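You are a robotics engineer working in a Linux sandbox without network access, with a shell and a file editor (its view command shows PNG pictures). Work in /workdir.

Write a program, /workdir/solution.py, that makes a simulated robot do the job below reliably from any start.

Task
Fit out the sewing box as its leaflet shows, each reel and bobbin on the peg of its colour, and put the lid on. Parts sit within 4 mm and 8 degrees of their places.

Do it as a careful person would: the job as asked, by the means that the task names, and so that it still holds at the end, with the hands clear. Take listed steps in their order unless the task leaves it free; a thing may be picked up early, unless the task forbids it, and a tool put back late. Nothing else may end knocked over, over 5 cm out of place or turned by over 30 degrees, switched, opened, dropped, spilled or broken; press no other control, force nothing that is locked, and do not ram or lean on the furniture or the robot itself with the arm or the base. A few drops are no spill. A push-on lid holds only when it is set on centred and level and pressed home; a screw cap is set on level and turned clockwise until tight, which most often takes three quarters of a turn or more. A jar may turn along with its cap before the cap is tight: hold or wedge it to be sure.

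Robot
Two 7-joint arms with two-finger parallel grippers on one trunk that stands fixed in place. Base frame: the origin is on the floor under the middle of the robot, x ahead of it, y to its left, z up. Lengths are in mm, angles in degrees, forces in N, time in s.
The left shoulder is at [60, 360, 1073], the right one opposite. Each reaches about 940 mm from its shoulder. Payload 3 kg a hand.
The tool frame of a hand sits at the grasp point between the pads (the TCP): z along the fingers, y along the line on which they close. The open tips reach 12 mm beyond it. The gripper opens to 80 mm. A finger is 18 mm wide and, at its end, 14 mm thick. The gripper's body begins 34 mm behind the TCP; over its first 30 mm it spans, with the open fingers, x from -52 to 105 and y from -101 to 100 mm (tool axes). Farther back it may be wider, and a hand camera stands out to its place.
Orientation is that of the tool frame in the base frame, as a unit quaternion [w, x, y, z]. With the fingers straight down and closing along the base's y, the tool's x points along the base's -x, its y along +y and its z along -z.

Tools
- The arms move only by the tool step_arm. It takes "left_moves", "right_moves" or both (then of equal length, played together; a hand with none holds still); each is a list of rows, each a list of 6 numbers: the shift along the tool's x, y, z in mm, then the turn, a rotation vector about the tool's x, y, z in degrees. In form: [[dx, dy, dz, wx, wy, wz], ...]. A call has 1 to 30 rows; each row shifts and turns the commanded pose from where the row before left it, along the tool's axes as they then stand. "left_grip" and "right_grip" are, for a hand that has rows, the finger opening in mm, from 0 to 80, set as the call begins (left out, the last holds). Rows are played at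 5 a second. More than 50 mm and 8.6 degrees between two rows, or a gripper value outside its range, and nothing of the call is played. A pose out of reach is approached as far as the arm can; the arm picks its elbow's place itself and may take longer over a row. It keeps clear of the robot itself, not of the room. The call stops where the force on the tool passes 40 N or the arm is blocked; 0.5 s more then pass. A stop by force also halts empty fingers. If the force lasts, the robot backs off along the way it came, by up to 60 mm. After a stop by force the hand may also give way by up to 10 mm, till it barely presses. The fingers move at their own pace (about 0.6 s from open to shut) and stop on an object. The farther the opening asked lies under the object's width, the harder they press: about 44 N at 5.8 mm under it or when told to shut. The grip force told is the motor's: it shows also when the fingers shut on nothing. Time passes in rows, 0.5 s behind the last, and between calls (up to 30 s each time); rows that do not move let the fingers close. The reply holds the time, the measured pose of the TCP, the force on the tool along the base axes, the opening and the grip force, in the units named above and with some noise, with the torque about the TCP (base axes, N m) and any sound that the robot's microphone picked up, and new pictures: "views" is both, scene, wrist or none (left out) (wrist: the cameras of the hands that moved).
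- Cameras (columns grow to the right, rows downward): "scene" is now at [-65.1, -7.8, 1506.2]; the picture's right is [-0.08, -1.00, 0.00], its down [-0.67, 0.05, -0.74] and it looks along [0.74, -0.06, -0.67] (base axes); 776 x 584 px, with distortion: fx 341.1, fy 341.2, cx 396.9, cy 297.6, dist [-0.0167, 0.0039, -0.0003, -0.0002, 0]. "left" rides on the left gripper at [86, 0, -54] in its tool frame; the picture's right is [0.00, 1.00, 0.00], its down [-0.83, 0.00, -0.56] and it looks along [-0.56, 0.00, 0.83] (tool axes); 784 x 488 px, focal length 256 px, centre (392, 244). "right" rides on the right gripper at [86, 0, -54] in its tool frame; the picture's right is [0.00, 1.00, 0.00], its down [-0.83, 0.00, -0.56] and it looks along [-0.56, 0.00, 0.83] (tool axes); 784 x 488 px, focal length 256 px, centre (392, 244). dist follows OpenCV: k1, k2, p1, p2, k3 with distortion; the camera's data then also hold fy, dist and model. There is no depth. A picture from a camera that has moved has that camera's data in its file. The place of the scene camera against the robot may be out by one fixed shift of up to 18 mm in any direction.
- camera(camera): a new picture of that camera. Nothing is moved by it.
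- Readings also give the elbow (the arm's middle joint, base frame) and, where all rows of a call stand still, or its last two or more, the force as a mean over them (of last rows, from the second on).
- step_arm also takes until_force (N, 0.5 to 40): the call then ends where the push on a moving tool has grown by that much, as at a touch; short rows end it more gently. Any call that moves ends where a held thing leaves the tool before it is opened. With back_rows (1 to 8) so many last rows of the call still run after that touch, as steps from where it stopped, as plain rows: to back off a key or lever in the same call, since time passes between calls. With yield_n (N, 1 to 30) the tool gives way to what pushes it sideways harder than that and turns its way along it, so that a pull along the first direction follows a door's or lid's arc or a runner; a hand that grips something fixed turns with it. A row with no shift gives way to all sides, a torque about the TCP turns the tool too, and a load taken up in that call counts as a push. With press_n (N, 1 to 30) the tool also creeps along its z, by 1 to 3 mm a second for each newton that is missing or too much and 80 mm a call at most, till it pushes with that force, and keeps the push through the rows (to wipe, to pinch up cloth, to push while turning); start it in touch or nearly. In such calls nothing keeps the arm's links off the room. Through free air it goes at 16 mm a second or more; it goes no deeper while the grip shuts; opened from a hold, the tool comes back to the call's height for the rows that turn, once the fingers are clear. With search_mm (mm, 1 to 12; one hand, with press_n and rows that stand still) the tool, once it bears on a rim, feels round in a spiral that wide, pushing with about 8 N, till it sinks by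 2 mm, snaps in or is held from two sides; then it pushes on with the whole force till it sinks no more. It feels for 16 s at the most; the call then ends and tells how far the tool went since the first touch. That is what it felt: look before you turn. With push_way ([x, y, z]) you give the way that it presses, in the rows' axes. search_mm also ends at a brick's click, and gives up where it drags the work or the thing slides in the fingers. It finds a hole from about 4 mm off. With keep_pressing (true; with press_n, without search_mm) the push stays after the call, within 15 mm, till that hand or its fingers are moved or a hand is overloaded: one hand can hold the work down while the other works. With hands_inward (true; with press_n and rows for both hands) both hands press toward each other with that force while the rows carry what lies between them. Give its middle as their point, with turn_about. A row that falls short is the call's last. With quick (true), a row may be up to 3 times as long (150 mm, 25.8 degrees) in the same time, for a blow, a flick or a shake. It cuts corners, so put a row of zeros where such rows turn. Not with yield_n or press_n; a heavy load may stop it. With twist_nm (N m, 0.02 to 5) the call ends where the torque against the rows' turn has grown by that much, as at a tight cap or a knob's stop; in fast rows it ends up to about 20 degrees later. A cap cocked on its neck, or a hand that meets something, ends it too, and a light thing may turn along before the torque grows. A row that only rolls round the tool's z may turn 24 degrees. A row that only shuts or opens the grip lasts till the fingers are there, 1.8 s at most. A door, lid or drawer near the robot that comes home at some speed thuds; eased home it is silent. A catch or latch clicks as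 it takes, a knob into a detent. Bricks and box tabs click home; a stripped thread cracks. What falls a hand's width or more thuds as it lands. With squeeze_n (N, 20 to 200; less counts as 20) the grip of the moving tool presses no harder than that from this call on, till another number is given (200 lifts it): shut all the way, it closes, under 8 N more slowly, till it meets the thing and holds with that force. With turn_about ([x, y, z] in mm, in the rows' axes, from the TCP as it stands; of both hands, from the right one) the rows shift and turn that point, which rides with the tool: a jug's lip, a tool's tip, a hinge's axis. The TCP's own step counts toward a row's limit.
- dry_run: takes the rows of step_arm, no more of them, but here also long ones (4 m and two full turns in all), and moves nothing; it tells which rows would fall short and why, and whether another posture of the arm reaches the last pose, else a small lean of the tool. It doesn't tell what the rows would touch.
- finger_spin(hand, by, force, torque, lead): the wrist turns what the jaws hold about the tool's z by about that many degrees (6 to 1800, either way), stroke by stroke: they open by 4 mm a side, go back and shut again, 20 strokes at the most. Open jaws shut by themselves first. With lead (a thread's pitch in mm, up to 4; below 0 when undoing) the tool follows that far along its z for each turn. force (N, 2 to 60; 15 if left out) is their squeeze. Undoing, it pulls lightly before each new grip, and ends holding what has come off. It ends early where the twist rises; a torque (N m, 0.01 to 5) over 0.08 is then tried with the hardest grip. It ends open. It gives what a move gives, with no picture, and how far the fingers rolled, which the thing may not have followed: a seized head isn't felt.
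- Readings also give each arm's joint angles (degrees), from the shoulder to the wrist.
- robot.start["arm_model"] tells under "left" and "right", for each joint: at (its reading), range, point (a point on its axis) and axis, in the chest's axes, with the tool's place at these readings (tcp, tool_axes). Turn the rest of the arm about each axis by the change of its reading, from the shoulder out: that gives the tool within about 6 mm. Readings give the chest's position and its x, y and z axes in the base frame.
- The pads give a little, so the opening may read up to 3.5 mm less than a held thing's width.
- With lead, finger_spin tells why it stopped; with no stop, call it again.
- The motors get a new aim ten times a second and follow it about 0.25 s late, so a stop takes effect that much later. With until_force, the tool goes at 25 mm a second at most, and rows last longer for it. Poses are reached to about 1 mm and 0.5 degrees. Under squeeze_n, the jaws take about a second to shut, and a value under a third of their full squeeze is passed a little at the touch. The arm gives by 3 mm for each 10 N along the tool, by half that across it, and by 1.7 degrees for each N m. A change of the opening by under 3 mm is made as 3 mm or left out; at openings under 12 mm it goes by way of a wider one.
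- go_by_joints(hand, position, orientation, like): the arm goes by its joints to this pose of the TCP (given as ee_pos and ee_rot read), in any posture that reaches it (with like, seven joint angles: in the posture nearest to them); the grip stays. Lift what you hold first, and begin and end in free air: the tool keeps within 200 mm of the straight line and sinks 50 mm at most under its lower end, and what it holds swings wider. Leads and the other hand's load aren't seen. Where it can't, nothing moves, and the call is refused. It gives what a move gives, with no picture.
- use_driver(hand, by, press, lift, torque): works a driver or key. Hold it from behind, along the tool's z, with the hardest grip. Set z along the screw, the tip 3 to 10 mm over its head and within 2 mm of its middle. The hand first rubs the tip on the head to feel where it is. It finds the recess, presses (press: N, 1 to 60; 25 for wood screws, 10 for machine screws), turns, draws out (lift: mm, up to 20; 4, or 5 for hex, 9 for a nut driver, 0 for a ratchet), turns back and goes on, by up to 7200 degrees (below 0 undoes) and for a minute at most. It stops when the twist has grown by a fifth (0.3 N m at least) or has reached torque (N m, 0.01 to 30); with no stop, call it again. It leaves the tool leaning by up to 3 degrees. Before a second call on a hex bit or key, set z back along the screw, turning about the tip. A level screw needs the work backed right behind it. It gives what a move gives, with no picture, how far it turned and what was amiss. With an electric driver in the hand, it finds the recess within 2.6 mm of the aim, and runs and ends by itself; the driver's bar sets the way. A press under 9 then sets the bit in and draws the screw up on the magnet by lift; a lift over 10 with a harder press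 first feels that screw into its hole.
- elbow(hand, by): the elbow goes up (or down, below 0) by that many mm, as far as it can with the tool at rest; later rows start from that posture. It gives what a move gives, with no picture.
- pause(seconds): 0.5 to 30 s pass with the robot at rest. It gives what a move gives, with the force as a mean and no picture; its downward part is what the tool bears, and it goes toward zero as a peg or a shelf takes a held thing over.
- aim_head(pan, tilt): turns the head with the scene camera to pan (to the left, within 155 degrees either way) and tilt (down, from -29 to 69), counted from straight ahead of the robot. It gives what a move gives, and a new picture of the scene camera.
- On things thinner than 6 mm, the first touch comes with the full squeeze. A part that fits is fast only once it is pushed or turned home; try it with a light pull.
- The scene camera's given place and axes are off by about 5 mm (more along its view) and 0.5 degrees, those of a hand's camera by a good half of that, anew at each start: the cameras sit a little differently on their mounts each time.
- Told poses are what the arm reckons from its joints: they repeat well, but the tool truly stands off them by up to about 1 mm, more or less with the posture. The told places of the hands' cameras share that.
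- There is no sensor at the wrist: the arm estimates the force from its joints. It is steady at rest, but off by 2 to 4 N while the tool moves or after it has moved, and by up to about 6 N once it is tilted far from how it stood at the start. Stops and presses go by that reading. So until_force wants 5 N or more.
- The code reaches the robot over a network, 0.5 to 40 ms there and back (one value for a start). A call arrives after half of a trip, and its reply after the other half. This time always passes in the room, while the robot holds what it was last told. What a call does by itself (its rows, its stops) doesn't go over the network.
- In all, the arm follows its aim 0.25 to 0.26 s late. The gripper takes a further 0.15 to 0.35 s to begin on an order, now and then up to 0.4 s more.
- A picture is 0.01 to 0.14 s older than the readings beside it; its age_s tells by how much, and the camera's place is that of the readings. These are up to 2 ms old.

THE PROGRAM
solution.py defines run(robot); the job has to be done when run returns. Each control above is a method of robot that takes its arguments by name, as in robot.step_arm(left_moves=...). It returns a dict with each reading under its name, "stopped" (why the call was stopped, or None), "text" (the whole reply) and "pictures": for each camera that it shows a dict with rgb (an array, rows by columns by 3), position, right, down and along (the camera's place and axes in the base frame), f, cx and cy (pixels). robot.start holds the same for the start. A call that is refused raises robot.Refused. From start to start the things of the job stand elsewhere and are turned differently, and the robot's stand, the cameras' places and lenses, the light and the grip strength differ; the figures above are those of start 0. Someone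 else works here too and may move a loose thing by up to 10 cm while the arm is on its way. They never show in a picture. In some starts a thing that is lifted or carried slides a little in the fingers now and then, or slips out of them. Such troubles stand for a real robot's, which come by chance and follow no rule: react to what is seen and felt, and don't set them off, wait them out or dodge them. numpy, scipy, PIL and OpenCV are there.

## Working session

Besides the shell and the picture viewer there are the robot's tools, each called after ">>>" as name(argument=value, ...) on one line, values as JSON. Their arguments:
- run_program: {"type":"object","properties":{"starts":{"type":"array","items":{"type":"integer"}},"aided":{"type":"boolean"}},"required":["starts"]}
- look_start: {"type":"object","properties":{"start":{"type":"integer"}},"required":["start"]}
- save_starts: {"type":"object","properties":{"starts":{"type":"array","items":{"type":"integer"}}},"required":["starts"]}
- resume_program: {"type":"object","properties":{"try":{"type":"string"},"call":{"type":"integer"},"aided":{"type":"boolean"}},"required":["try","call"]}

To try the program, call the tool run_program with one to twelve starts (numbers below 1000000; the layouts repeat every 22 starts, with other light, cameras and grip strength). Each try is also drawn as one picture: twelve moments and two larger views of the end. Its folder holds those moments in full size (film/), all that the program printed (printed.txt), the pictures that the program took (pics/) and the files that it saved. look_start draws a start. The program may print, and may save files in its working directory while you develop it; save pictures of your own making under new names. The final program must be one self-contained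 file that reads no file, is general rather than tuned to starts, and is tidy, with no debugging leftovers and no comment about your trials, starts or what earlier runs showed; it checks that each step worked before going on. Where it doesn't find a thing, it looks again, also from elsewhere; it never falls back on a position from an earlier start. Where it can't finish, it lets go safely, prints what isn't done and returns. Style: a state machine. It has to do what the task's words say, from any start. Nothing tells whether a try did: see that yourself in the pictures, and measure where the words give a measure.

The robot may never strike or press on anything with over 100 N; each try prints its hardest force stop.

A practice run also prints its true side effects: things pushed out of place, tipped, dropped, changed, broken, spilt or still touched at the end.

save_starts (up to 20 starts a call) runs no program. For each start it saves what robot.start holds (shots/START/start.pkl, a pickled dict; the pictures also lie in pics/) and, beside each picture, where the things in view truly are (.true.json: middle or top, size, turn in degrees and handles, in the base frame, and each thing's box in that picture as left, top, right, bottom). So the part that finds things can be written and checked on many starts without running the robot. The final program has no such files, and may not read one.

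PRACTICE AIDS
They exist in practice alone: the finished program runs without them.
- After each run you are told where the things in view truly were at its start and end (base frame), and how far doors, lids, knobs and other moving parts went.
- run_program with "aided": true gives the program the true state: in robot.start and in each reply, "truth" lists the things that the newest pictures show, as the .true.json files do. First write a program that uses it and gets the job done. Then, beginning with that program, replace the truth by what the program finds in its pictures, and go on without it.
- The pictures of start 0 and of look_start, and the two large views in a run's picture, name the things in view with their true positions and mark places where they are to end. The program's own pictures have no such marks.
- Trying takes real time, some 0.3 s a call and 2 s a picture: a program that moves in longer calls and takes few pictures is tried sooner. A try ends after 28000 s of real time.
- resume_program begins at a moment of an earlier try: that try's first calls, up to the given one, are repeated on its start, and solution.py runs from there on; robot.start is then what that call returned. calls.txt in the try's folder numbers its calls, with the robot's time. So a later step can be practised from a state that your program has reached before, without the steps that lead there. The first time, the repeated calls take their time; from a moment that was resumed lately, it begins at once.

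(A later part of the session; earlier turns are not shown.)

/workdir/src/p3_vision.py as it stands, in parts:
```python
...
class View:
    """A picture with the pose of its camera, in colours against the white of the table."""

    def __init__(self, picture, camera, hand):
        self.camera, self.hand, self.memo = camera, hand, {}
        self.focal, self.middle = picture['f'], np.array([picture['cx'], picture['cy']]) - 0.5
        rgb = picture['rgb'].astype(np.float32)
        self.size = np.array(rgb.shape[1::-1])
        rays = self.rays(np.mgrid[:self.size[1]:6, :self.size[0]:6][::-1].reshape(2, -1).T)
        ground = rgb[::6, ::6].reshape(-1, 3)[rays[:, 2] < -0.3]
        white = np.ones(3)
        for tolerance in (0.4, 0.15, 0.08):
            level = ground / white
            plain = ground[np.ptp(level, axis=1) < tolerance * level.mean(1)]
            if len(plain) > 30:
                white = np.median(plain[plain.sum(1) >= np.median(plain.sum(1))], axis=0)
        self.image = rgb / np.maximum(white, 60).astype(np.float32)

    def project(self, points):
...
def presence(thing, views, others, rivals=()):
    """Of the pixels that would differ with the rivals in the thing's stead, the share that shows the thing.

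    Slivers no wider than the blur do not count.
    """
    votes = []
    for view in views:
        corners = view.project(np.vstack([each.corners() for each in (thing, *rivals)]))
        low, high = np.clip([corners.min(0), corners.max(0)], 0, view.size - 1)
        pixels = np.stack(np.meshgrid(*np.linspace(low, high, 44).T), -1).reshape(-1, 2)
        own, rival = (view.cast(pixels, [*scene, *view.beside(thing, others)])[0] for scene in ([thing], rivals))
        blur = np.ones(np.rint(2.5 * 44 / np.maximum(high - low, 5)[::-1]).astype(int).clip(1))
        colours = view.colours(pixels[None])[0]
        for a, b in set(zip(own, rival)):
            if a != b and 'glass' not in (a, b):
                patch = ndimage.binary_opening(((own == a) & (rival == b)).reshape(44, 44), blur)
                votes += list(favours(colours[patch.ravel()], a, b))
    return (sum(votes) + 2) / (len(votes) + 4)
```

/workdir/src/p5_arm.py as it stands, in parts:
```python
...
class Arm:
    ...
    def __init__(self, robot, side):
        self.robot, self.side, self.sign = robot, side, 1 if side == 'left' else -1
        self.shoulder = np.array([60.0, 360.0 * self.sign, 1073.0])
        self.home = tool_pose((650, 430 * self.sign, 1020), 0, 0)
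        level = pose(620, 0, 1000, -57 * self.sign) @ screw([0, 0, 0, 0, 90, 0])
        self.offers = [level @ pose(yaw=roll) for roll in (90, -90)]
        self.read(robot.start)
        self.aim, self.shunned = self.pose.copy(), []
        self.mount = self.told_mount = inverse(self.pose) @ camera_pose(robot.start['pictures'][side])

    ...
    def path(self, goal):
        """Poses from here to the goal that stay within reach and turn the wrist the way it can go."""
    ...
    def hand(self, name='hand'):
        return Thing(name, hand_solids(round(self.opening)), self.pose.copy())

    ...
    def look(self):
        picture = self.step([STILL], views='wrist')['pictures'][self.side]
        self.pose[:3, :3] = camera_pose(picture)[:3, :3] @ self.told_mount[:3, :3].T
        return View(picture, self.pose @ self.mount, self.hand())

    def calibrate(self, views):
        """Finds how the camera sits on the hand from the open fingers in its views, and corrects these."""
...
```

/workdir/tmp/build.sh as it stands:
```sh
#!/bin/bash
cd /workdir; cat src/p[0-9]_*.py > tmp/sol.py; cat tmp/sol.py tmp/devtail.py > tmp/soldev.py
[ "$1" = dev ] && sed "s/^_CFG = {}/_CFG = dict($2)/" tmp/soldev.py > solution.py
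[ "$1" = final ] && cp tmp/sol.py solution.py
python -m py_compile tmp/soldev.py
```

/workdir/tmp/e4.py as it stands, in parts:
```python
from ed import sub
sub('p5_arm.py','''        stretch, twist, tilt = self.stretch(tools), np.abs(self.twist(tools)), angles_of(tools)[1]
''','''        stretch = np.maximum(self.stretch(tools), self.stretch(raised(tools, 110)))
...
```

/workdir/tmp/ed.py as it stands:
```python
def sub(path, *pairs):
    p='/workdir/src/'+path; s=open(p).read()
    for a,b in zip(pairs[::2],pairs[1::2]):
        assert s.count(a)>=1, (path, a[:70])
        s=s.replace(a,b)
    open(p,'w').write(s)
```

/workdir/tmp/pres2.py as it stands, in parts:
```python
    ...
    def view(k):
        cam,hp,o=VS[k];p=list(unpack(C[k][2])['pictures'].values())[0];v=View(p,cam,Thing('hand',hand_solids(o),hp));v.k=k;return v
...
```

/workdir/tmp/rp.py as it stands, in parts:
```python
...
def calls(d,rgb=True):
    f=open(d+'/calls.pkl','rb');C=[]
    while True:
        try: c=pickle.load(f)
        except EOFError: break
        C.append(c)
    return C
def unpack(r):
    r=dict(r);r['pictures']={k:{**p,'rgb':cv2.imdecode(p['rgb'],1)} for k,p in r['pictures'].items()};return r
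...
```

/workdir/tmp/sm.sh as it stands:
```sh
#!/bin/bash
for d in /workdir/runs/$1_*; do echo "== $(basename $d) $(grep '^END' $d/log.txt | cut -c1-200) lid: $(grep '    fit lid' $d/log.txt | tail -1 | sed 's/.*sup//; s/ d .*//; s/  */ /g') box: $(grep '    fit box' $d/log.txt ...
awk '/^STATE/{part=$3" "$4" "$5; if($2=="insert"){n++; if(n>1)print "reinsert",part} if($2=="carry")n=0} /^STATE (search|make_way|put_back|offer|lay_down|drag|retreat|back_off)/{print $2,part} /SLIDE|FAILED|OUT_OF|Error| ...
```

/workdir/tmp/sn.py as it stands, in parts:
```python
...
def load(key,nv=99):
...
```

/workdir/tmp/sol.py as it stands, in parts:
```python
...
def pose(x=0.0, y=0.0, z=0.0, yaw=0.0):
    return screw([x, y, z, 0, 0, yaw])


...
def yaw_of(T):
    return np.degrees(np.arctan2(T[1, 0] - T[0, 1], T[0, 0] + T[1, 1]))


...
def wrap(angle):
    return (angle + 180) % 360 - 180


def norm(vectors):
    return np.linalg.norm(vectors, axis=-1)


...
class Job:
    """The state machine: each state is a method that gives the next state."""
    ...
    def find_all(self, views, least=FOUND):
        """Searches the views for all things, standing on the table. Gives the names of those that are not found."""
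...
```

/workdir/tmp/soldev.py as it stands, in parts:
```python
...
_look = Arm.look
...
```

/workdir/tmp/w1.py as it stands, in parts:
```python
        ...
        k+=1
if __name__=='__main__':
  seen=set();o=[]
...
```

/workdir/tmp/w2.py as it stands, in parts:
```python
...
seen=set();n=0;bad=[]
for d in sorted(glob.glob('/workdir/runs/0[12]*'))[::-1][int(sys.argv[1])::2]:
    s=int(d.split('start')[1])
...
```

View /workdir/tmp/a.png

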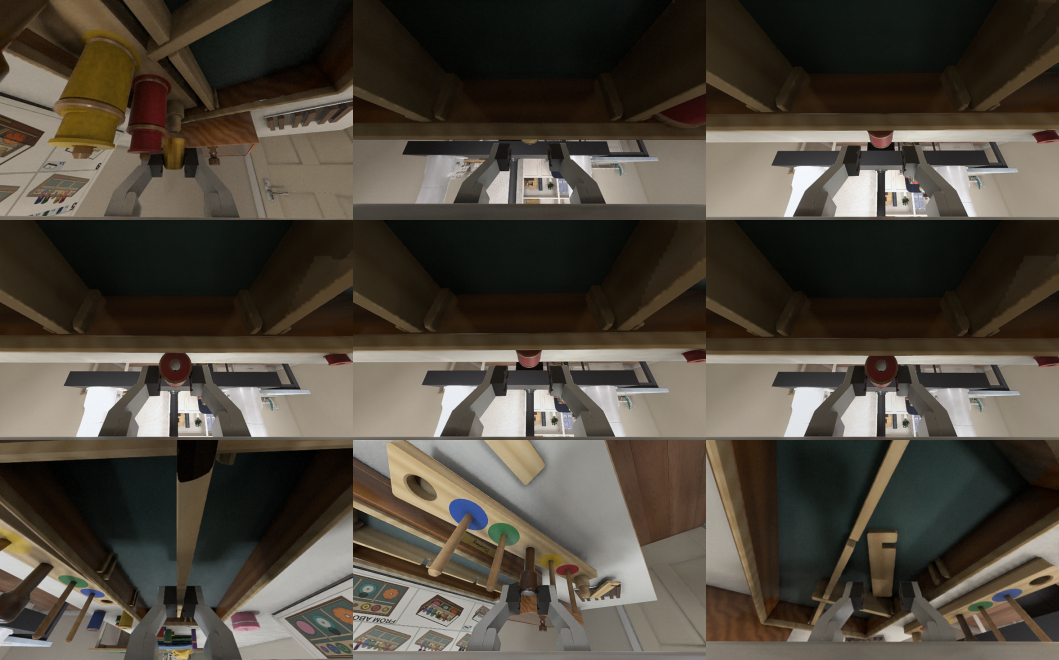

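```bash
cd /workdir/tmp && export OMP_NUM_THREADS=1 OPENBLAS_NUM_THREADS=1; python - <<'E'
from ed import sub
sub('p3_vision.py',
'''    """A picture with the pose of its camera, in colours against the white of the table."""

    def __init__(self, picture, camera, hand):
''','''    """A picture with the pose of its camera, in colours against the white of the table.

    Unless that white is roughly known from an earlier view, the picture has to show mostly table.
    """

    def __init__(self, picture, camera, hand, white=None):
''',
'''        white = np.ones(3)
        for tolerance in (0.4, 0.15, 0.08):
''','''        if white is None:
            white = np.median(ground[ground.sum(1) >= np.percentile(ground.sum(1), 75)], axis=0)
        ground = ground[ground.sum(1) > 0.4 * white.sum()]
        for tolerance in (0.15, 0.08):
''',
"        self.image = rgb / np.maximum(white, 60).astype(np.float32)\n","        self.white, self.image = white, rgb / white\n")
sub('p5_arm.py',"self.aim, self.shunned = self.pose.copy(), []","self.aim, self.shunned, self.white = self.pose.copy(), [], None",
'''        return View(picture, self.pose @ self.mount, self.hand())
''','''        view = View(picture, self.pose @ self.mount, self.hand(), self.white)
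        self.white = view.white if self.white is None else self.white
        return view
''')
E
./build.sh; cat > sv.py <<'E'
# survey of every logged start with the present code
from rp import *
import os
def first_calls(d,n=24):
    f=open(d+'/calls.pkl','rb');return [pickle.load(f) for _ in range(n)]
def survey_views(d):
    C=first_calls(d);st=unpack(C[0][2])
    class R:
        start=st
        def step_arm(s,**k): return s.r
    rob=R();job=Job(rob);views=[]
    for arm in job.arms:
        vs=[]
        for n,kw,r in C[1:]:
            if arm.side in r.get('pictures',{}) and len(vs)<4 and r[arm.side+'_opening']>78: rob.r=unpack(r);vs.append(soldev._look(arm))
        arm.calibrate(vs);views+=vs
    return job,views
G=soldev.guesses;S0=soldev._search;rank={};SC={}
def g2(t,*a):
    g=G(t,*a);rank[t.name]=g;return g
def s2(t,*a):
    r=S0(t,*a);SC[t.name]=r[0];return r
if __name__=='__main__':
  soldev.guesses=g2;soldev.search=s2;D={}
  for d in sorted(glob.glob('/workdir/runs/0[12]*')+glob.glob('/workdir/runs/0[3-9]*')):
    if os.path.exists(d+'/calls.pkl'): D[int(d.split('start')[1])]=d
  for s in sorted(D)[int(sys.argv[1])::2]:
    try: job,views=survey_views(D[s])
    except Exception as e: print(s,'ERR',repr(e)[:60]);continue
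    miss=job.find_all(views);P=pickle.load(open(f'det{s%22}.pkl','rb'));o=[]
    for n,t in job.things.items():
        e=norm(P[n][:3,3]-t.pose[:3,3]);a=0 if t.round else wrap(yaw_of(P[n])-yaw_of(t.pose))
        if n=='lid': a=wrap(2*a)/2
        if e>6 or abs(a)>2.5: o.append(f'WRONG {n} {e:.0f} {a:.0f}')
        if n in rank:
            k=next((k for k,g in enumerate(rank[n]) if norm((g-t.pose)[:2,3])<12),99)
            if k>2: o.append(f'rank {n} {k}')
    print(s,len(views),miss or '',*o,{n:round(float(x),2) for n,x in SC.items() if x<.7} or '',flush=True)
E
(timeout 570 python sv.py 0 > d_a.txt 2>&1 & timeout 570 python sv.py 1 > d_b.txt 2>&1; wait); cat d_a.txt d_b.txt | awk 'NF>2'; cat d_a.txt d_b.txt | wc -l
```

```text
45 8  rank lid 3 
55 8  {'blue reel': 0.61}
57 8  {'needle case': 0.7, 'blue reel': 0.64}
31 8  {'blue reel': 0.7}
51
```

```bash
cd /workdir/tmp && ./build.sh dev; cp -r ../src src_v8
```

```text
(no output)
```

>>> run_program(starts=[70,74,75,76], aided=true)

```text
start 70: the program ran to its end; ended at 987 s after 518 calls; force stops 0; side effects: none; picture: runs/029_start70/film.png
truly, at the start (base frame, mm): long divider middle [696.0, 257.0, 755.0], turned -83.0 degrees; short divider middle [629.0, 249.0, 755.0], turned -83.0 degrees; short divider middle [663.0, 253.0, 755.0], turned -83.0 degrees; peg rack middle [610.0, -35.0, 773.0], turned -100.0 degrees; cotton reel middle [721.0, -304.0, 758.0], turned 58.0 degrees; plastic bobbin middle [590.0, -190.0, 746.0], turned 67.0 degrees; cotton reel middle [682.0, -78.0, 758.0], turned 110.0 degrees; plastic bobbin middle [695.0, -362.0, 746.0], turned 88.0 degrees; cotton reel middle [752.0, -388.0, 758.0], turned 108.0 degrees; plastic bobbin middle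 [748.0, -232.0, 746.0], turned 79.0 degrees; cotton reel middle [700.0, -248.0, 758.0], turned 67.0 degrees; plastic bobbin middle [643.0, -299.0, 746.0], turned 73.0 degrees; brass thimble middle [683.0, -177.0, 751.0], turned 118.0 degrees; needle case middle [805.0, -330.0, 768.0], turned 112.0 degrees; felt pincushion middle [921.0, -298.0, 758.0], turned -87.0 degrees; round tape measure middle [823.0, -205.0, 750.0], turned -110.0 degrees
truly, at the end (base frame, mm): long divider middle [777.0, -10.0, 759.0], turned -91.0 degrees; short divider middle [744.0, -48.0, 759.0], turned -1.0 degrees; short divider middle [745.0, 29.0, 759.0], turned -1.0 degrees; peg rack middle [809.0, -9.0, 781.0], turned -91.0 degrees; cotton reel middle [811.0, 54.0, 780.0], turned 56.0 degrees; plastic bobbin middle [810.0, 55.0, 804.0], turned 106.0 degrees; cotton reel middle [810.0, 22.0, 780.0], turned 39.0 degrees; plastic bobbin middle [810.0, 22.0, 804.0], turned -163.0 degrees; cotton reel middle [810.0, -41.0, 780.0], turned 138.0 degrees; plastic bobbin middle [809.0, -41.0, 804.0], turned 78.0 degrees; cotton reel middle [809.0, -73.0, 780.0], turned 86.0 degrees; plastic bobbin middle [809.0, -73.0, 804.0], turned 92.0 degrees; brass thimble middle [810.0, 86.0, 787.0], turned 117.0 degrees; needle case middle [808.0, -106.0, 780.0], turned 131.0 degrees; felt pincushion middle [738.0, 68.0, 766.0], turned -109.0 degrees; round tape measure middle [738.0, -9.0, 758.0], turned -93.0 degrees

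start 74: the program ran to its end; ended at 901 s after 482 calls; force stops 0; side effects: none; picture: runs/029_start74/film.png
truly, at the start (base frame, mm): long divider middle [658.0, 286.0, 755.0], turned -77.0 degrees; short divider middle [592.0, 270.0, 755.0], turned -77.0 degrees; short divider middle [625.0, 278.0, 755.0], turned -77.0 degrees; peg rack middle [640.0, 13.0, 773.0], turned -80.0 degrees; cotton reel middle [716.0, -291.0, 758.0], turned 85.0 degrees; plastic bobbin middle [587.0, -254.0, 746.0], turned 71.0 degrees; cotton reel middle [706.0, -168.0, 758.0], turned 109.0 degrees; plastic bobbin middle [645.0, -249.0, 746.0], turned 112.0 degrees; cotton reel middle [829.0, -405.0, 758.0], turned 61.0 degrees; plastic bobbin middle [590.0, -178.0, 746.0], turned 115.0 degrees; cotton reel middle [712.0, -245.0, 758.0], turned 125.0 degrees; plastic bobbin middle [640.0, -330.0, 746.0], turned 120.0 degrees; brass thimble middle [763.0, -296.0, 751.0], turned 86.0 degrees; needle case middle [847.0, -279.0, 768.0], turned 108.0 degrees; felt pincushion middle [845.0, -335.0, 758.0], turned -86.0 degrees; round tape measure middle [784.0, -224.0, 750.0], turned -86.0 degrees
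truly, at the end (base frame, mm): long divider middle [777.0, -9.0, 759.0], turned -90.0 degrees; short divider middle [744.0, -48.0, 759.0], turned 0.0 degrees; short divider middle [744.0, 29.0, 759.0], turned 0.0 degrees; peg rack middle [809.0, -11.0, 781.0], turned -90.0 degrees; cotton reel middle [809.0, 54.0, 780.0], turned 85.0 degrees; plastic bobbin middle [809.0, 53.0, 804.0], turned 60.0 degrees; cotton reel middle [809.0, 21.0, 780.0], turned 117.0 degrees; plastic bobbin middle [808.0, 21.0, 804.0], turned 92.0 degrees; cotton reel middle [809.0, -42.0, 780.0], turned 81.0 degrees; plastic bobbin middle [809.0, -43.0, 804.0], turned 125.0 degrees; cotton reel middle [809.0, -75.0, 780.0], turned 137.0 degrees; plastic bobbin middle [809.0, -75.0, 804.0], turned 140.0 degrees; brass thimble middle [809.0, 86.0, 787.0], turned 96.0 degrees; needle case middle [809.0, -107.0, 780.0], turned 129.0 degrees; felt pincushion middle [737.0, 68.0, 766.0], turned -36.0 degrees; round tape measure middle [736.0, -10.0, 758.0], turned -90.0 degrees

start 75: the program ran to its end; ended at 846 s after 448 calls; force stops 0; side effects: none; picture: runs/029_start75/film.png
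truly, at the start (base frame, mm): long divider middle [681.0, 236.0, 755.0], turned -111.0 degrees; short divider middle [618.0, 261.0, 755.0], turned -111.0 degrees; short divider middle [649.0, 248.0, 755.0], turned -111.0 degrees; peg rack middle [630.0, -5.0, 773.0], turned -101.0 degrees; cotton reel middle [590.0, -236.0, 758.0], turned 74.0 degrees; plastic bobbin middle [683.0, -313.0, 746.0], turned 80.0 degrees; cotton reel middle [691.0, -170.0, 758.0], turned 94.0 degrees; plastic bobbin middle [592.0, -362.0, 746.0], turned 76.0 degrees; cotton reel middle [773.0, -391.0, 758.0], turned 67.0 degrees; plastic bobbin middle [592.0, -153.0, 746.0], turned 57.0 degrees; cotton reel middle [682.0, -257.0, 758.0], turned 115.0 degrees; plastic bobbin middle [577.0, -309.0, 746.0], turned 88.0 degrees; brass thimble middle [844.0, -292.0, 751.0], turned 121.0 degrees; needle case middle [738.0, -298.0, 768.0], turned 94.0 degrees; felt pincushion middle [941.0, -303.0, 758.0], turned -65.0 degrees; round tape measure middle [773.0, -222.0, 750.0], turned -109.0 degrees
truly, at the end (base frame, mm): long divider middle [776.0, -10.0, 759.0], turned -89.0 degrees; short divider middle [744.0, -49.0, 759.0], turned 1.0 degrees; short divider middle [743.0, 28.0, 759.0], turned 1.0 degrees; peg rack middle [808.0, -9.0, 781.0], turned -89.0 degrees; cotton reel middle [808.0, 54.0, 780.0], turned 115.0 degrees; plastic bobbin middle [807.0, 54.0, 804.0], turned 71.0 degrees; cotton reel middle [808.0, 22.0, 780.0], turned 84.0 degrees; plastic bobbin middle [807.0, 22.0, 804.0], turned -144.0 degrees; cotton reel middle [809.0, -41.0, 780.0], turned 88.0 degrees; plastic bobbin middle [808.0, -41.0, 804.0], turned 54.0 degrees; cotton reel middle [808.0, -73.0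, 780.0], turned 144.0 degrees; plastic bobbin middle [808.0, -74.0, 804.0], turned 108.0 degrees; brass thimble middle [807.0, 87.0, 787.0], turned 130.0 degrees; needle case middle [809.0, -106.0, 780.0], turned 115.0 degrees; felt pincushion middle [735.0, 69.0, 766.0], turned -95.0 degrees; round tape measure middle [736.0, -10.0, 758.0], turned -90.0 degrees

start 76: the program ran to its end; ended at 920 s after 485 calls; force stops 0; side effects: none; picture: runs/029_start76/film.png
truly, at the start (base frame, mm): long divider middle [653.0, 240.0, 755.0], turned -96.0 degrees; short divider middle [585.0, 247.0, 755.0], turned -96.0 degrees; short divider middle [619.0, 243.0, 755.0], turned -96.0 degrees; peg rack middle [660.0, -24.0, 773.0], turned -86.0 degrees; cotton reel middle [695.0, -298.0, 758.0], turned 112.0 degrees; plastic bobbin middle [654.0, -244.0, 746.0], turned 66.0 degrees; cotton reel middle [699.0, -171.0, 758.0], turned 101.0 degrees; plastic bobbin middle [579.0, -357.0, 746.0], turned 85.0 degrees; cotton reel middle [699.0, -374.0, 758.0], turned 99.0 degrees; plastic bobbin middle [710.0, -237.0, 746.0], turned 118.0 degrees; cotton reel middle [584.0, -125.0, 758.0], turned 80.0 degrees; plastic bobbin middle [581.0, -254.0, 746.0], turned 99.0 degrees; brass thimble middle [783.0, -280.0, 751.0], turned 125.0 degrees; needle case middle [797.0, -339.0, 768.0], turned 65.0 degrees; felt pincushion middle [899.0, -298.0, 758.0], turned -120.0 degrees; round tape measure middle [791.0, -196.0, 750.0], turned -111.0 degrees
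truly, at the end (base frame, mm): long divider middle [778.0, -9.0, 759.0], turned 91.0 degrees; short divider middle [745.0, -48.0, 759.0], turned 1.0 degrees; short divider middle [744.0, 29.0, 759.0], turned 0.0 degrees; peg rack middle [809.0, -9.0, 781.0], turned -89.0 degrees; cotton reel middle [809.0, 55.0, 780.0], turned 123.0 degrees; plastic bobbin middle [809.0, 55.0, 804.0], turned 137.0 degrees; cotton reel middle [810.0, 23.0, 780.0], turned 81.0 degrees; plastic bobbin middle [809.0, 23.0, 804.0], turned -3.0 degrees; cotton reel middle [811.0, -40.0, 780.0], turned 119.0 degrees; plastic bobbin middle [810.0, -40.0, 804.0], turned 119.0 degrees; cotton reel middle [811.0, -72.0, 780.0], turned 81.0 degrees; plastic bobbin middle [811.0, -72.0, 804.0], turned 109.0 degrees; brass thimble middle [808.0, 88.0, 787.0], turned 145.0 degrees; needle case middle [811.0, -105.0, 780.0], turned 85.0 degrees; felt pincushion middle [738.0, 68.0, 766.0], turned -140.0 degrees; round tape measure middle [739.0, -9.0, 758.0], turned -90.0 degrees
```

```bash
cd /workdir/tmp; ./sm.sh 029 30; ls ../runs/029_start70 ../runs/029_start70/film; for s in 70 74 75 76; do grep "fit button tin" ../runs/029_start$s/log.txt | tail -1 | cut -c1-130; done
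```

```text
== 029_start70 END 18 {'draw': 2, 'first short divider': 2, 'rack': 2} lid:  0.85 at [762.7 -9.82 770.55] box:  0.59 at [763.6 -9.34 739.33]
first short divider SLIDE [0.08 -2.55 -4.4 -6.13 0.03 -0.3] 0.95 > 0.86;reinsert first short divider;search_again first short divider;back_off rack ;search_again rack ;button tin SLIDE [1.55 -0.06 0.23 -0.01 -4.74 0.01] 0.83 > 0.90;
== 029_start74 END 18 {'yellow reel': 2} lid:  0.93 at [762.88 -9.69 770.78] box:  0.54 at [763.62 -10.35 740.18]
long divider SLIDE [-0.01 0.22 -1.85 0.37 0. -0.2] 0.86 > 0.93;back_off yellow reel ;search_again yellow reel ;reinsert blue reel ;reinsert blue reel ;
== 029_start75 END 18 {} lid:  0.92 at [762.89 -9.67 770.94] box:  0.49 at [762.09 -9.66 739.53]

== 029_start76 END 18 {'thimble': 2} lid:  0.84 at [764.91 -8.81 770.73] box:  0.34 at [764.44 -16.54 740.83]
search_again second short divider;make_way thimble ;
../runs/029_start70:
calls.pkl
calls.txt
film
film.png
log.txt
pics
printed.txt
solution.py

../runs/029_start70/film:
00_0s.png
01_39s.png
02_90s.png
03_114s.png
04_163s.png
05_235s.png
06_338s.png
07_470s.png
08_645s.png
09_756s.png
10_885s.png
11_987s.png
    fit button tin [490] sup 1.00 at [737.02 -85.91 750.86] d [ 0.51 -0.78  1.64] [0.57 0.39 0.  ]
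    fit button tin [453] sup 0.98 at [736.46 -87.32 749.83] d [-0.02 -0.19  0.81] [ 0.11  0.24 -0.  ]
    fit button tin [420] sup 0.90 at [737.75 -88.39 749.98] d [ 0.25 -1.04  0.57] [ 0.44 -0.13  0.  ]
    fit button tin [457] sup 1.00 at [739.41 -87.06 750.02] d [ 0.15 -0.7   0.76] [ 0.28  0.12 -0.  ]
```

>>> run_program(starts=[77,78,79,80], aided=true)

```text
start 77: the program ran to its end; ended at 2222 s after 1258 calls; force stops 0; side effects: none; picture: runs/030_start77/film.png
truly, at the start (base frame, mm): long divider middle [682.0, 267.0, 755.0], turned -103.0 degrees; short divider middle [615.0, 282.0, 755.0], turned -103.0 degrees; short divider middle [648.0, 275.0, 755.0], turned -103.0 degrees; peg rack middle [638.0, 22.0, 773.0], turned -83.0 degrees; cotton reel middle [703.0, -290.0, 758.0], turned 110.0 degrees; plastic bobbin middle [594.0, -259.0, 746.0], turned 105.0 degrees; cotton reel middle [659.0, -146.0, 758.0], turned 92.0 degrees; plastic bobbin middle [729.0, -430.0, 746.0], turned 79.0 degrees; cotton reel middle [718.0, -384.0, 758.0], turned 117.0 degrees; plastic bobbin middle [613.0, -214.0, 746.0], turned 124.0 degrees; cotton reel middle [583.0, -171.0, 758.0], turned 93.0 degrees; plastic bobbin middle [706.0, -338.0, 746.0], turned 54.0 degrees; brass thimble middle [689.0, -228.0, 751.0], turned 66.0 degrees; needle case middle [806.0, -372.0, 768.0], turned 57.0 degrees; felt pincushion middle [869.0, -321.0, 758.0], turned -78.0 degrees; round tape measure middle [797.0, -207.0, 750.0], turned -98.0 degrees
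truly, at the end (base frame, mm): long divider middle [774.0, -12.0, 759.0], turned -90.0 degrees; short divider middle [741.0, -50.0, 759.0], turned 1.0 degrees; short divider middle [741.0, 27.0, 759.0], turned 1.0 degrees; peg rack middle [806.0, -11.0, 781.0], turned -90.0 degrees; cotton reel middle [807.0, 53.0, 780.0], turned 110.0 degrees; plastic bobbin middle [806.0, 53.0, 804.0], turned 175.0 degrees; cotton reel middle [807.0, 21.0, 780.0], turned 123.0 degrees; plastic bobbin middle [727.0, -433.0, 746.0], turned 69.0 degrees; cotton reel middle [807.0, -43.0, 780.0], turned 129.0 degrees; plastic bobbin middle [806.0, -43.0, 804.0], turned 123.0 degrees; cotton reel middle [807.0, -75.0, 780.0], turned 105.0 degrees; plastic bobbin middle [806.0, -75.0, 804.0], turned 64.0 degrees; brass thimble middle [806.0, 20.0, 809.0], turned 125.0 degrees; needle case middle [806.0, -107.0, 780.0], turned 117.0 degrees; felt pincushion middle [869.0, -321.0, 758.0], turned -78.0 degrees; round tape measure middle [797.0, -207.0, 750.0], turned -98.0 degrees
Stopped, the thimble would not go in. Not done: thimble, pincushion, tape measure, button tin, lid.

start 78: the program ran to its end; ended at 1006 s after 533 calls; force stops 0; side effects: none; picture: runs/030_start78/film.png
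truly, at the start (base frame, mm): long divider middle [658.0, 279.0, 755.0], turned -118.0 degrees; short divider middle [597.0, 310.0, 755.0], turned -118.0 degrees; short divider middle [628.0, 295.0, 755.0], turned -118.0 degrees; peg rack middle [673.0, 49.0, 773.0], turned -85.0 degrees; cotton reel middle [684.0, -285.0, 758.0], turned 60.0 degrees; plastic bobbin middle [619.0, -233.0, 746.0], turned 68.0 degrees; cotton reel middle [630.0, -116.0, 758.0], turned 82.0 degrees; plastic bobbin middle [677.0, -366.0, 746.0], turned 95.0 degrees; cotton reel middle [736.0, -326.0, 758.0], turned 62.0 degrees; plastic bobbin middle [665.0, -188.0, 746.0], turned 91.0 degrees; cotton reel middle [710.0, -204.0, 758.0], turned 60.0 degrees; plastic bobbin middle [620.0, -180.0, 746.0], turned 120.0 degrees; brass thimble middle [818.0, -328.0, 751.0], turned 101.0 degrees; needle case middle [767.0, -379.0, 768.0], turned 65.0 degrees; felt pincushion middle [881.0, -339.0, 758.0], turned -114.0 degrees; round tape measure middle [794.0, -201.0, 750.0], turned -117.0 degrees
truly, at the end (base frame, mm): long divider middle [777.0, -9.0, 759.0], turned -89.0 degrees; short divider middle [745.0, -48.0, 759.0], turned 1.0 degrees; short divider middle [744.0, 29.0, 759.0], turned 1.0 degrees; peg rack middle [809.0, -8.0, 781.0], turned -89.0 degrees; cotton reel middle [808.0, 56.0, 780.0], turned 61.0 degrees; plastic bobbin middle [807.0, 56.0, 804.0], turned 70.0 degrees; cotton reel middle [808.0, 23.0, 780.0], turned 83.0 degrees; plastic bobbin middle [808.0, 23.0, 804.0], turned -144.0 degrees; cotton reel middle [809.0, -40.0, 780.0], turned 103.0 degrees; plastic bobbin middle [809.0, -41.0, 804.0], turned 104.0 degrees; cotton reel middle [811.0, -72.0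, 780.0], turned 91.0 degrees; plastic bobbin middle [810.0, -72.0, 804.0], turned 132.0 degrees; brass thimble middle [806.0, 88.0, 787.0], turned 132.0 degrees; needle case middle [811.0, -104.0, 780.0], turned 96.0 degrees; felt pincushion middle [735.0, 67.0, 766.0], turned -122.0 degrees; round tape measure middle [737.0, -10.0, 758.0], turned -90.0 degrees

start 79: the program ran to its end; ended at 1121 s after 581 calls; force stops 0; side effects: none; picture: runs/030_start79/film.png
truly, at the start (base frame, mm): long divider middle [656.0, 287.0, 755.0], turned -53.0 degrees; short divider middle [602.0, 246.0, 755.0], turned -53.0 degrees; short divider middle [629.0, 266.0, 755.0], turned -53.0 degrees; peg rack middle [680.0, -34.0, 773.0], turned -88.0 degrees; cotton reel middle [719.0, -286.0, 758.0], turned 68.0 degrees; plastic bobbin middle [690.0, -215.0, 746.0], turned 60.0 degrees; cotton reel middle [620.0, -56.0, 758.0], turned 58.0 degrees; plastic bobbin middle [583.0, -263.0, 746.0], turned 91.0 degrees; cotton reel middle [815.0, -397.0, 758.0], turned 66.0 degrees; plastic bobbin middle [595.0, -118.0, 746.0], turned 105.0 degrees; cotton reel middle [585.0, -191.0, 758.0], turned 99.0 degrees; plastic bobbin middle [751.0, -380.0, 746.0], turned 73.0 degrees; brass thimble middle [810.0, -291.0, 751.0], turned 124.0 degrees; needle case middle [724.0, -331.0, 768.0], turned 98.0 degrees; felt pincushion middle [880.0, -307.0, 758.0], turned -120.0 degrees; round tape measure middle [761.0, -202.0, 750.0], turned -70.0 degrees
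truly, at the end (base frame, mm): long divider middle [777.0, -10.0, 759.0], turned -90.0 degrees; short divider middle [745.0, -49.0, 759.0], turned 0.0 degrees; short divider middle [745.0, 28.0, 759.0], turned 0.0 degrees; peg rack middle [810.0, -9.0, 781.0], turned -90.0 degrees; cotton reel middle [810.0, 55.0, 780.0], turned 158.0 degrees; plastic bobbin middle [809.0, 54.0, 804.0], turned 38.0 degrees; cotton reel middle [810.0, 22.0, 780.0], turned 58.0 degrees; plastic bobbin middle [809.0, 23.0, 804.0], turned 111.0 degrees; cotton reel middle [810.0, -41.0, 780.0], turned 96.0 degrees; plastic bobbin middle [810.0, -41.0, 804.0], turned 105.0 degrees; cotton reel middle [810.0, -73.0, 780.0], turned 106.0 degrees; plastic bobbin middle [810.0, -73.0, 804.0], turned 72.0 degrees; brass thimble middle [809.0, 87.0, 787.0], turned 132.0 degrees; needle case middle [810.0, -106.0, 780.0], turned 118.0 degrees; felt pincushion middle [738.0, 66.0, 766.0], turned -132.0 degrees; round tape measure middle [738.0, -10.0, 758.0], turned -92.0 degrees

start 80: the program ran to its end; ended at 868 s after 464 calls; force stops 0; side effects: none; picture: runs/030_start80/film.png
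truly, at the start (base frame, mm): long divider middle [657.0, 299.0, 755.0], turned -83.0 degrees; short divider middle [589.0, 290.0, 755.0], turned -83.0 degrees; short divider middle [623.0, 295.0, 755.0], turned -83.0 degrees; peg rack middle [670.0, -40.0, 773.0], turned -85.0 degrees; cotton reel middle [688.0, -285.0, 758.0], turned 100.0 degrees; plastic bobbin middle [606.0, -242.0, 746.0], turned 100.0 degrees; cotton reel middle [695.0, -181.0, 758.0], turned 93.0 degrees; plastic bobbin middle [764.0, -434.0, 746.0], turned 60.0 degrees; cotton reel middle [686.0, -343.0, 758.0], turned 51.0 degrees; plastic bobbin middle [603.0, -172.0, 746.0], turned 99.0 degrees; cotton reel middle [704.0, -241.0, 758.0], turned 89.0 degrees; plastic bobbin middle [762.0, -278.0, 746.0], turned 98.0 degrees; brass thimble middle [782.0, -334.0, 751.0], turned 60.0 degrees; needle case middle [820.0, -393.0, 768.0], turned 106.0 degrees; felt pincushion middle [865.0, -317.0, 758.0], turned -79.0 degrees; round tape measure middle [792.0, -204.0, 750.0], turned -109.0 degrees
truly, at the end (base frame, mm): long divider middle [777.0, -11.0, 759.0], turned -90.0 degrees; short divider middle [744.0, -50.0, 759.0], turned 0.0 degrees; short divider middle [744.0, 27.0, 759.0], turned 0.0 degrees; peg rack middle [808.0, -12.0, 781.0], turned -90.0 degrees; cotton reel middle [808.0, 52.0, 780.0], turned 100.0 degrees; plastic bobbin middle [808.0, 52.0, 804.0], turned 110.0 degrees; cotton reel middle [808.0, 20.0, 780.0], turned 73.0 degrees; plastic bobbin middle [808.0, 20.0, 804.0], turned 160.0 degrees; cotton reel middle [809.0, -44.0, 780.0], turned 71.0 degrees; plastic bobbin middle [808.0, -44.0, 804.0], turned 108.0 degrees; cotton reel middle [809.0, -76.0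, 780.0], turned 100.0 degrees; plastic bobbin middle [808.0, -76.0, 804.0], turned 118.0 degrees; brass thimble middle [808.0, 84.0, 787.0], turned 60.0 degrees; needle case middle [808.0, -108.0, 780.0], turned 147.0 degrees; felt pincushion middle [736.0, 67.0, 766.0], turned -9.0 degrees; round tape measure middle [737.0, -11.0, 758.0], turned -91.0 degrees
```

```bash
cd /workdir/tmp && ./sm.sh 030 | head -120; grep -n "search\|survey" ../runs/030_start77/log.txt | head -60
```

```text
== 030_start77 END 13 {'yellow bobbin': 2, 'thimble': 15} lid:  box:  0.75 at [760.23 -12.79 740.87]
reinsert green reel ;reinsert green reel ;reinsert blue reel ;reinsert blue reel ;search_again red bobbin ;back_off yellow bobbin ;search_again yellow bobbin ;reinsert thimble ;reinsert thimble ;reinsert thimble ;reinsert thimble ;put_back thimble ;reinsert thimble ;reinsert thimble ;reinsert thimble ;reinsert thimble ;put_back thimble ;reinsert thimble ;reinsert thimble ;reinsert thimble ;reinsert thimble ;put_back thimble ;reinsert thimble ;reinsert thimble ;reinsert thimble ;
== 030_start78 END 18 {'draw': 2, 'first short divider': 2} lid:  0.90 at [764.17 -10.29 771.85] box:  0.65 at [763.47 -10.24 740.63]
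reinsert long divider ;reinsert first short divider;reinsert first short divider;reinsert first short divider;reinsert first short divider;put_back first short divider;
== 030_start79 END 18 {'draw': 2, 'tape measure': 4, ('tape measure', 'tape measure'): 2} lid:  0.93 at [764.72 -11.13 771.15] box:  0.67 at [764.38 -11. 740.04]
reinsert blue reel ;reinsert blue reel ;tape measure #408 r 12 t764 [749.3, -109.0, 821.9]  stopped in row 6 (right hand);back_off tape measure ;search_again tape measure ;make_way tape measure ;search_again tape measure ;make_way tape measure ;search_again tape measure ;
== 030_start80 END 18 {'draw': 2} lid:  0.90 at [763.22 -11.9 770.9 ] box:  0.47 at [763.45 -11.46 739.76]
search_again rack ;
1:STATE survey 
26:    search box () (array([805.7,  -8.9, 740. ]), 0, 0) 0.86 1s
28:    search lid () (array([828.6, 286.5, 741.8]), -177, 0) 0.85 3s
29:    search rack () (array([638.4,  22.3, 740.8]), 7, 0) 0.92 5s
30:    search holder () (array([648.9, 274.3, 739.8]), -13, 0) 0.84 2s
31:    search button tin () (array([ 906.5, -193.9,  741.8]), 0, 0) 0.95 0s
32:    search tape measure () (array([ 796.3, -206.5,  741.8]), 0, 0) 0.80 0s
33:    search pincushion () (array([ 869.6, -318.8,  741.8]), 0, 0) 0.93 0s
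34:    search needle case () (array([ 806.6, -370. ,  741.8]), 0, 0) 0.83 0s
35:    search red reel () (array([ 703.5, -289.2,  742. ]), 0, 0) 0.86 0s
36:    search yellow reel () (array([ 658.7, -145.8,  742. ]), 0, 0) 0.83 0s
37:    search green reel () (array([ 718.4, -382.8,  742. ]), 0, 0) 0.87 0s
38:    search blue reel () (array([ 582.9, -170.8,  742. ]), 0, 0) 0.82 0s
39:    search thimble () (array([ 728.8, -427.2,  741.9]), 0, 0) 0.86 0s
40:    search red bobbin () (array([ 594.2, -258.8,  741.9]), 0, 0) 0.95 0s
41:    search yellow bobbin () (array([ 688.9, -227.4,  741.9]), 0, 0) 0.73 0s
42:    search green bobbin () (array([ 613. , -213.4,  741.9]), 0, 0) 0.95 0s
43:    search blue bobbin () (array([ 706.6, -337.5,  741.9]), 0, 0) 0.87 0s
484:STATE search_again red bobbin
507:STATE search_again yellow bobbin
517:    search yellow bobbin () (array([ 689.4, -227.3,  741. ]), 0, 0) 0.70 0s
529:    search yellow bobbin () (array([ 688.4, -226.9,  741. ]), 0, 0) 0.75 0s
1734:STATE search_again thimble
1744:    search thimble () (array([ 727.8, -433. ,  741. ]), 0, 0) 0.72 0s
1756:    search thimble () (array([ 727.2, -432.9,  741. ]), 0, 0) 0.70 0s
```

```bash
cd /workdir && wc -l src/*.py && cat src/p0_head.py src/p1*.py
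```

```text
    20 src/p0_head.py
   116 src/p1_geometry.py
   188 src/p2_models.py
   220 src/p3_vision.py
   296 src/p4_finding.py
   177 src/p5_arm.py
   257 src/p6_planning.py
   690 src/p7_job.py
  1964 total
"""Fits out the sewing box as its leaflet shows and puts the lid on.

Every thing is modelled as a few coloured convex solids. The hand cameras find the things by
colour and fit the outlines of these solids to the pictures; the same solids tell which grips
keep the hand clear. A state machine takes the parts in the leaflet's order.
Lengths are in mm, angles in degrees, poses are 4 x 4 matrices in the base frame.
"""
import collections
import contextlib
import copy
import dataclasses
import functools
import itertools

import cv2
import numpy as np
from scipy import ndimage
from scipy.spatial import ConvexHull
from scipy.spatial.transform import Rotation


# ---------------------------------------------------------------- poses and solids

def pose(x=0.0, y=0.0, z=0.0, yaw=0.0):
    return screw([x, y, z, 0, 0, yaw])


def screw(motion, pivot=(0, 0, 0)):
    """The pose that turns by motion[3:] about the pivot and then shifts by motion[:3]."""
    T = np.eye(4)
    T[:3, :3] = Rotation.from_rotvec(np.array(motion[3:], float), degrees=True).as_matrix()
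    T[:3, 3] = np.add(motion[:3], pivot) - T[:3, :3] @ pivot
    return T


def apply(T, points):
    return np.asarray(points, float) @ T[:3, :3].T + T[:3, 3]


def inverse(T):
    return np.linalg.inv(T)


def rotation_of(T):
    return Rotation.from_matrix(T[:3, :3]).as_rotvec(degrees=True)


def yaw_of(T):
    return np.degrees(np.arctan2(T[1, 0] - T[0, 1], T[0, 0] + T[1, 1]))


def lean_of(T):
    return np.degrees(np.arccos(np.clip(T[2, 2], -1, 1)))


def wrap(angle):
    return (angle + 180) % 360 - 180


def norm(vectors):
    return np.linalg.norm(vectors, axis=-1)


def first(pair):
    return pair[0]


class Solid:
    """A convex solid of one stuff."""

    def __init__(self, corners, stuff):
        hull = ConvexHull(corners)
        self.stuff, self.corners, self.triangles = stuff, hull.points, hull.simplices
        self.centre = self.corners.mean(0)
        self.radius = norm(self.corners - self.centre).max()
        self.planes, face = np.unique(hull.equations.round(5) + 0.0, axis=0, return_inverse=True)
        face = face.ravel()
        self.edges = np.array([(*np.delete(triangle, k), face[i], face[j])
                               for i, triangle in enumerate(hull.simplices)
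                               for k, j in enumerate(hull.neighbors[i]) if face[i] < face[j]])

    def outline(self, eye):
        """Both ends of the edges that bound the solid as seen from the eye."""
        front = self.planes[:, :3] @ eye + self.planes[:, 3] > 0
        edges = self.edges[front[self.edges[:, 2]] != front[self.edges[:, 3]]]
        return self.corners[edges[:, 0]], self.corners[edges[:, 1]]

    def hit(self, eye, rays):
        """How far the unit rays go till they enter the solid."""
        reach = np.full(len(rays), np.inf)
        aim = self.centre - eye
        near = np.flatnonzero(aim @ aim - (rays @ aim) ** 2 < self.radius ** 2)
        if len(near):
            slope = rays[near] @ self.planes[:, :3].T + 1e-12
            t = -(self.planes[:, :3] @ eye + self.planes[:, 3]) / slope
            enter, leave = np.where(slope < 0, t, -np.inf).max(1), np.where(slope > 0, t, np.inf).min(1)
            reach[near] = np.where((enter < leave) & (enter > 0), enter, np.inf)
        return reach

    def distance(self, points):
        return (points @ self.planes[:, :3].T + self.planes[:, 3]).max(-1)

    def skin(self, spacing=2.5):
        """Points spread over the surface."""
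        points = []
        for a, b, c in self.corners[self.triangles]:
            n = int(max(norm(a - b), norm(b - c), norm(c - a)) / spacing) + 1
            i, j = np.nonzero(np.add.outer(np.arange(n + 1), np.arange(n + 1)) <= n)
            points.append(a + np.outer(i / n, b - a) + np.outer(j / n, c - a))
        return thinned(np.vstack(points), spacing)


def thinned(points, spacing):
    return points[np.unique(np.round(points / spacing), axis=0, return_index=True)[1]]


def block(xs, ys, zs, stuff):
    return Solid(np.array(list(itertools.product(xs, ys, zs)), float), stuff)


def turned(profile, stuff, x=0.0, y=0.0):
    """A solid turned about an upright axis from its (radius, height) profile."""
    angles = np.radians(np.arange(0, 360, 15))
    return Solid(np.vstack([np.c_[x + 1.005 * r * np.cos(angles), y + 1.005 * r * np.sin(angles), np.full(24, z)]
                            for r, z in profile]), stuff)


def drum(radius, low, high, stuff, x=0.0, y=0.0):
    return turned([(radius, low), (radius, high)], stuff, x, y)


def frame(outer, inner, zs, stuff):
    """Four walls between two rectangles, each given by its half sizes."""
    return [wall for s in (1, -1) for wall in (
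        block((s * inner[0], s * outer[0]), (-outer[1], outer[1]), zs, stuff),
        block((-outer[0], outer[0]), (s * inner[1], s * outer[1]), zs, stuff))]
```

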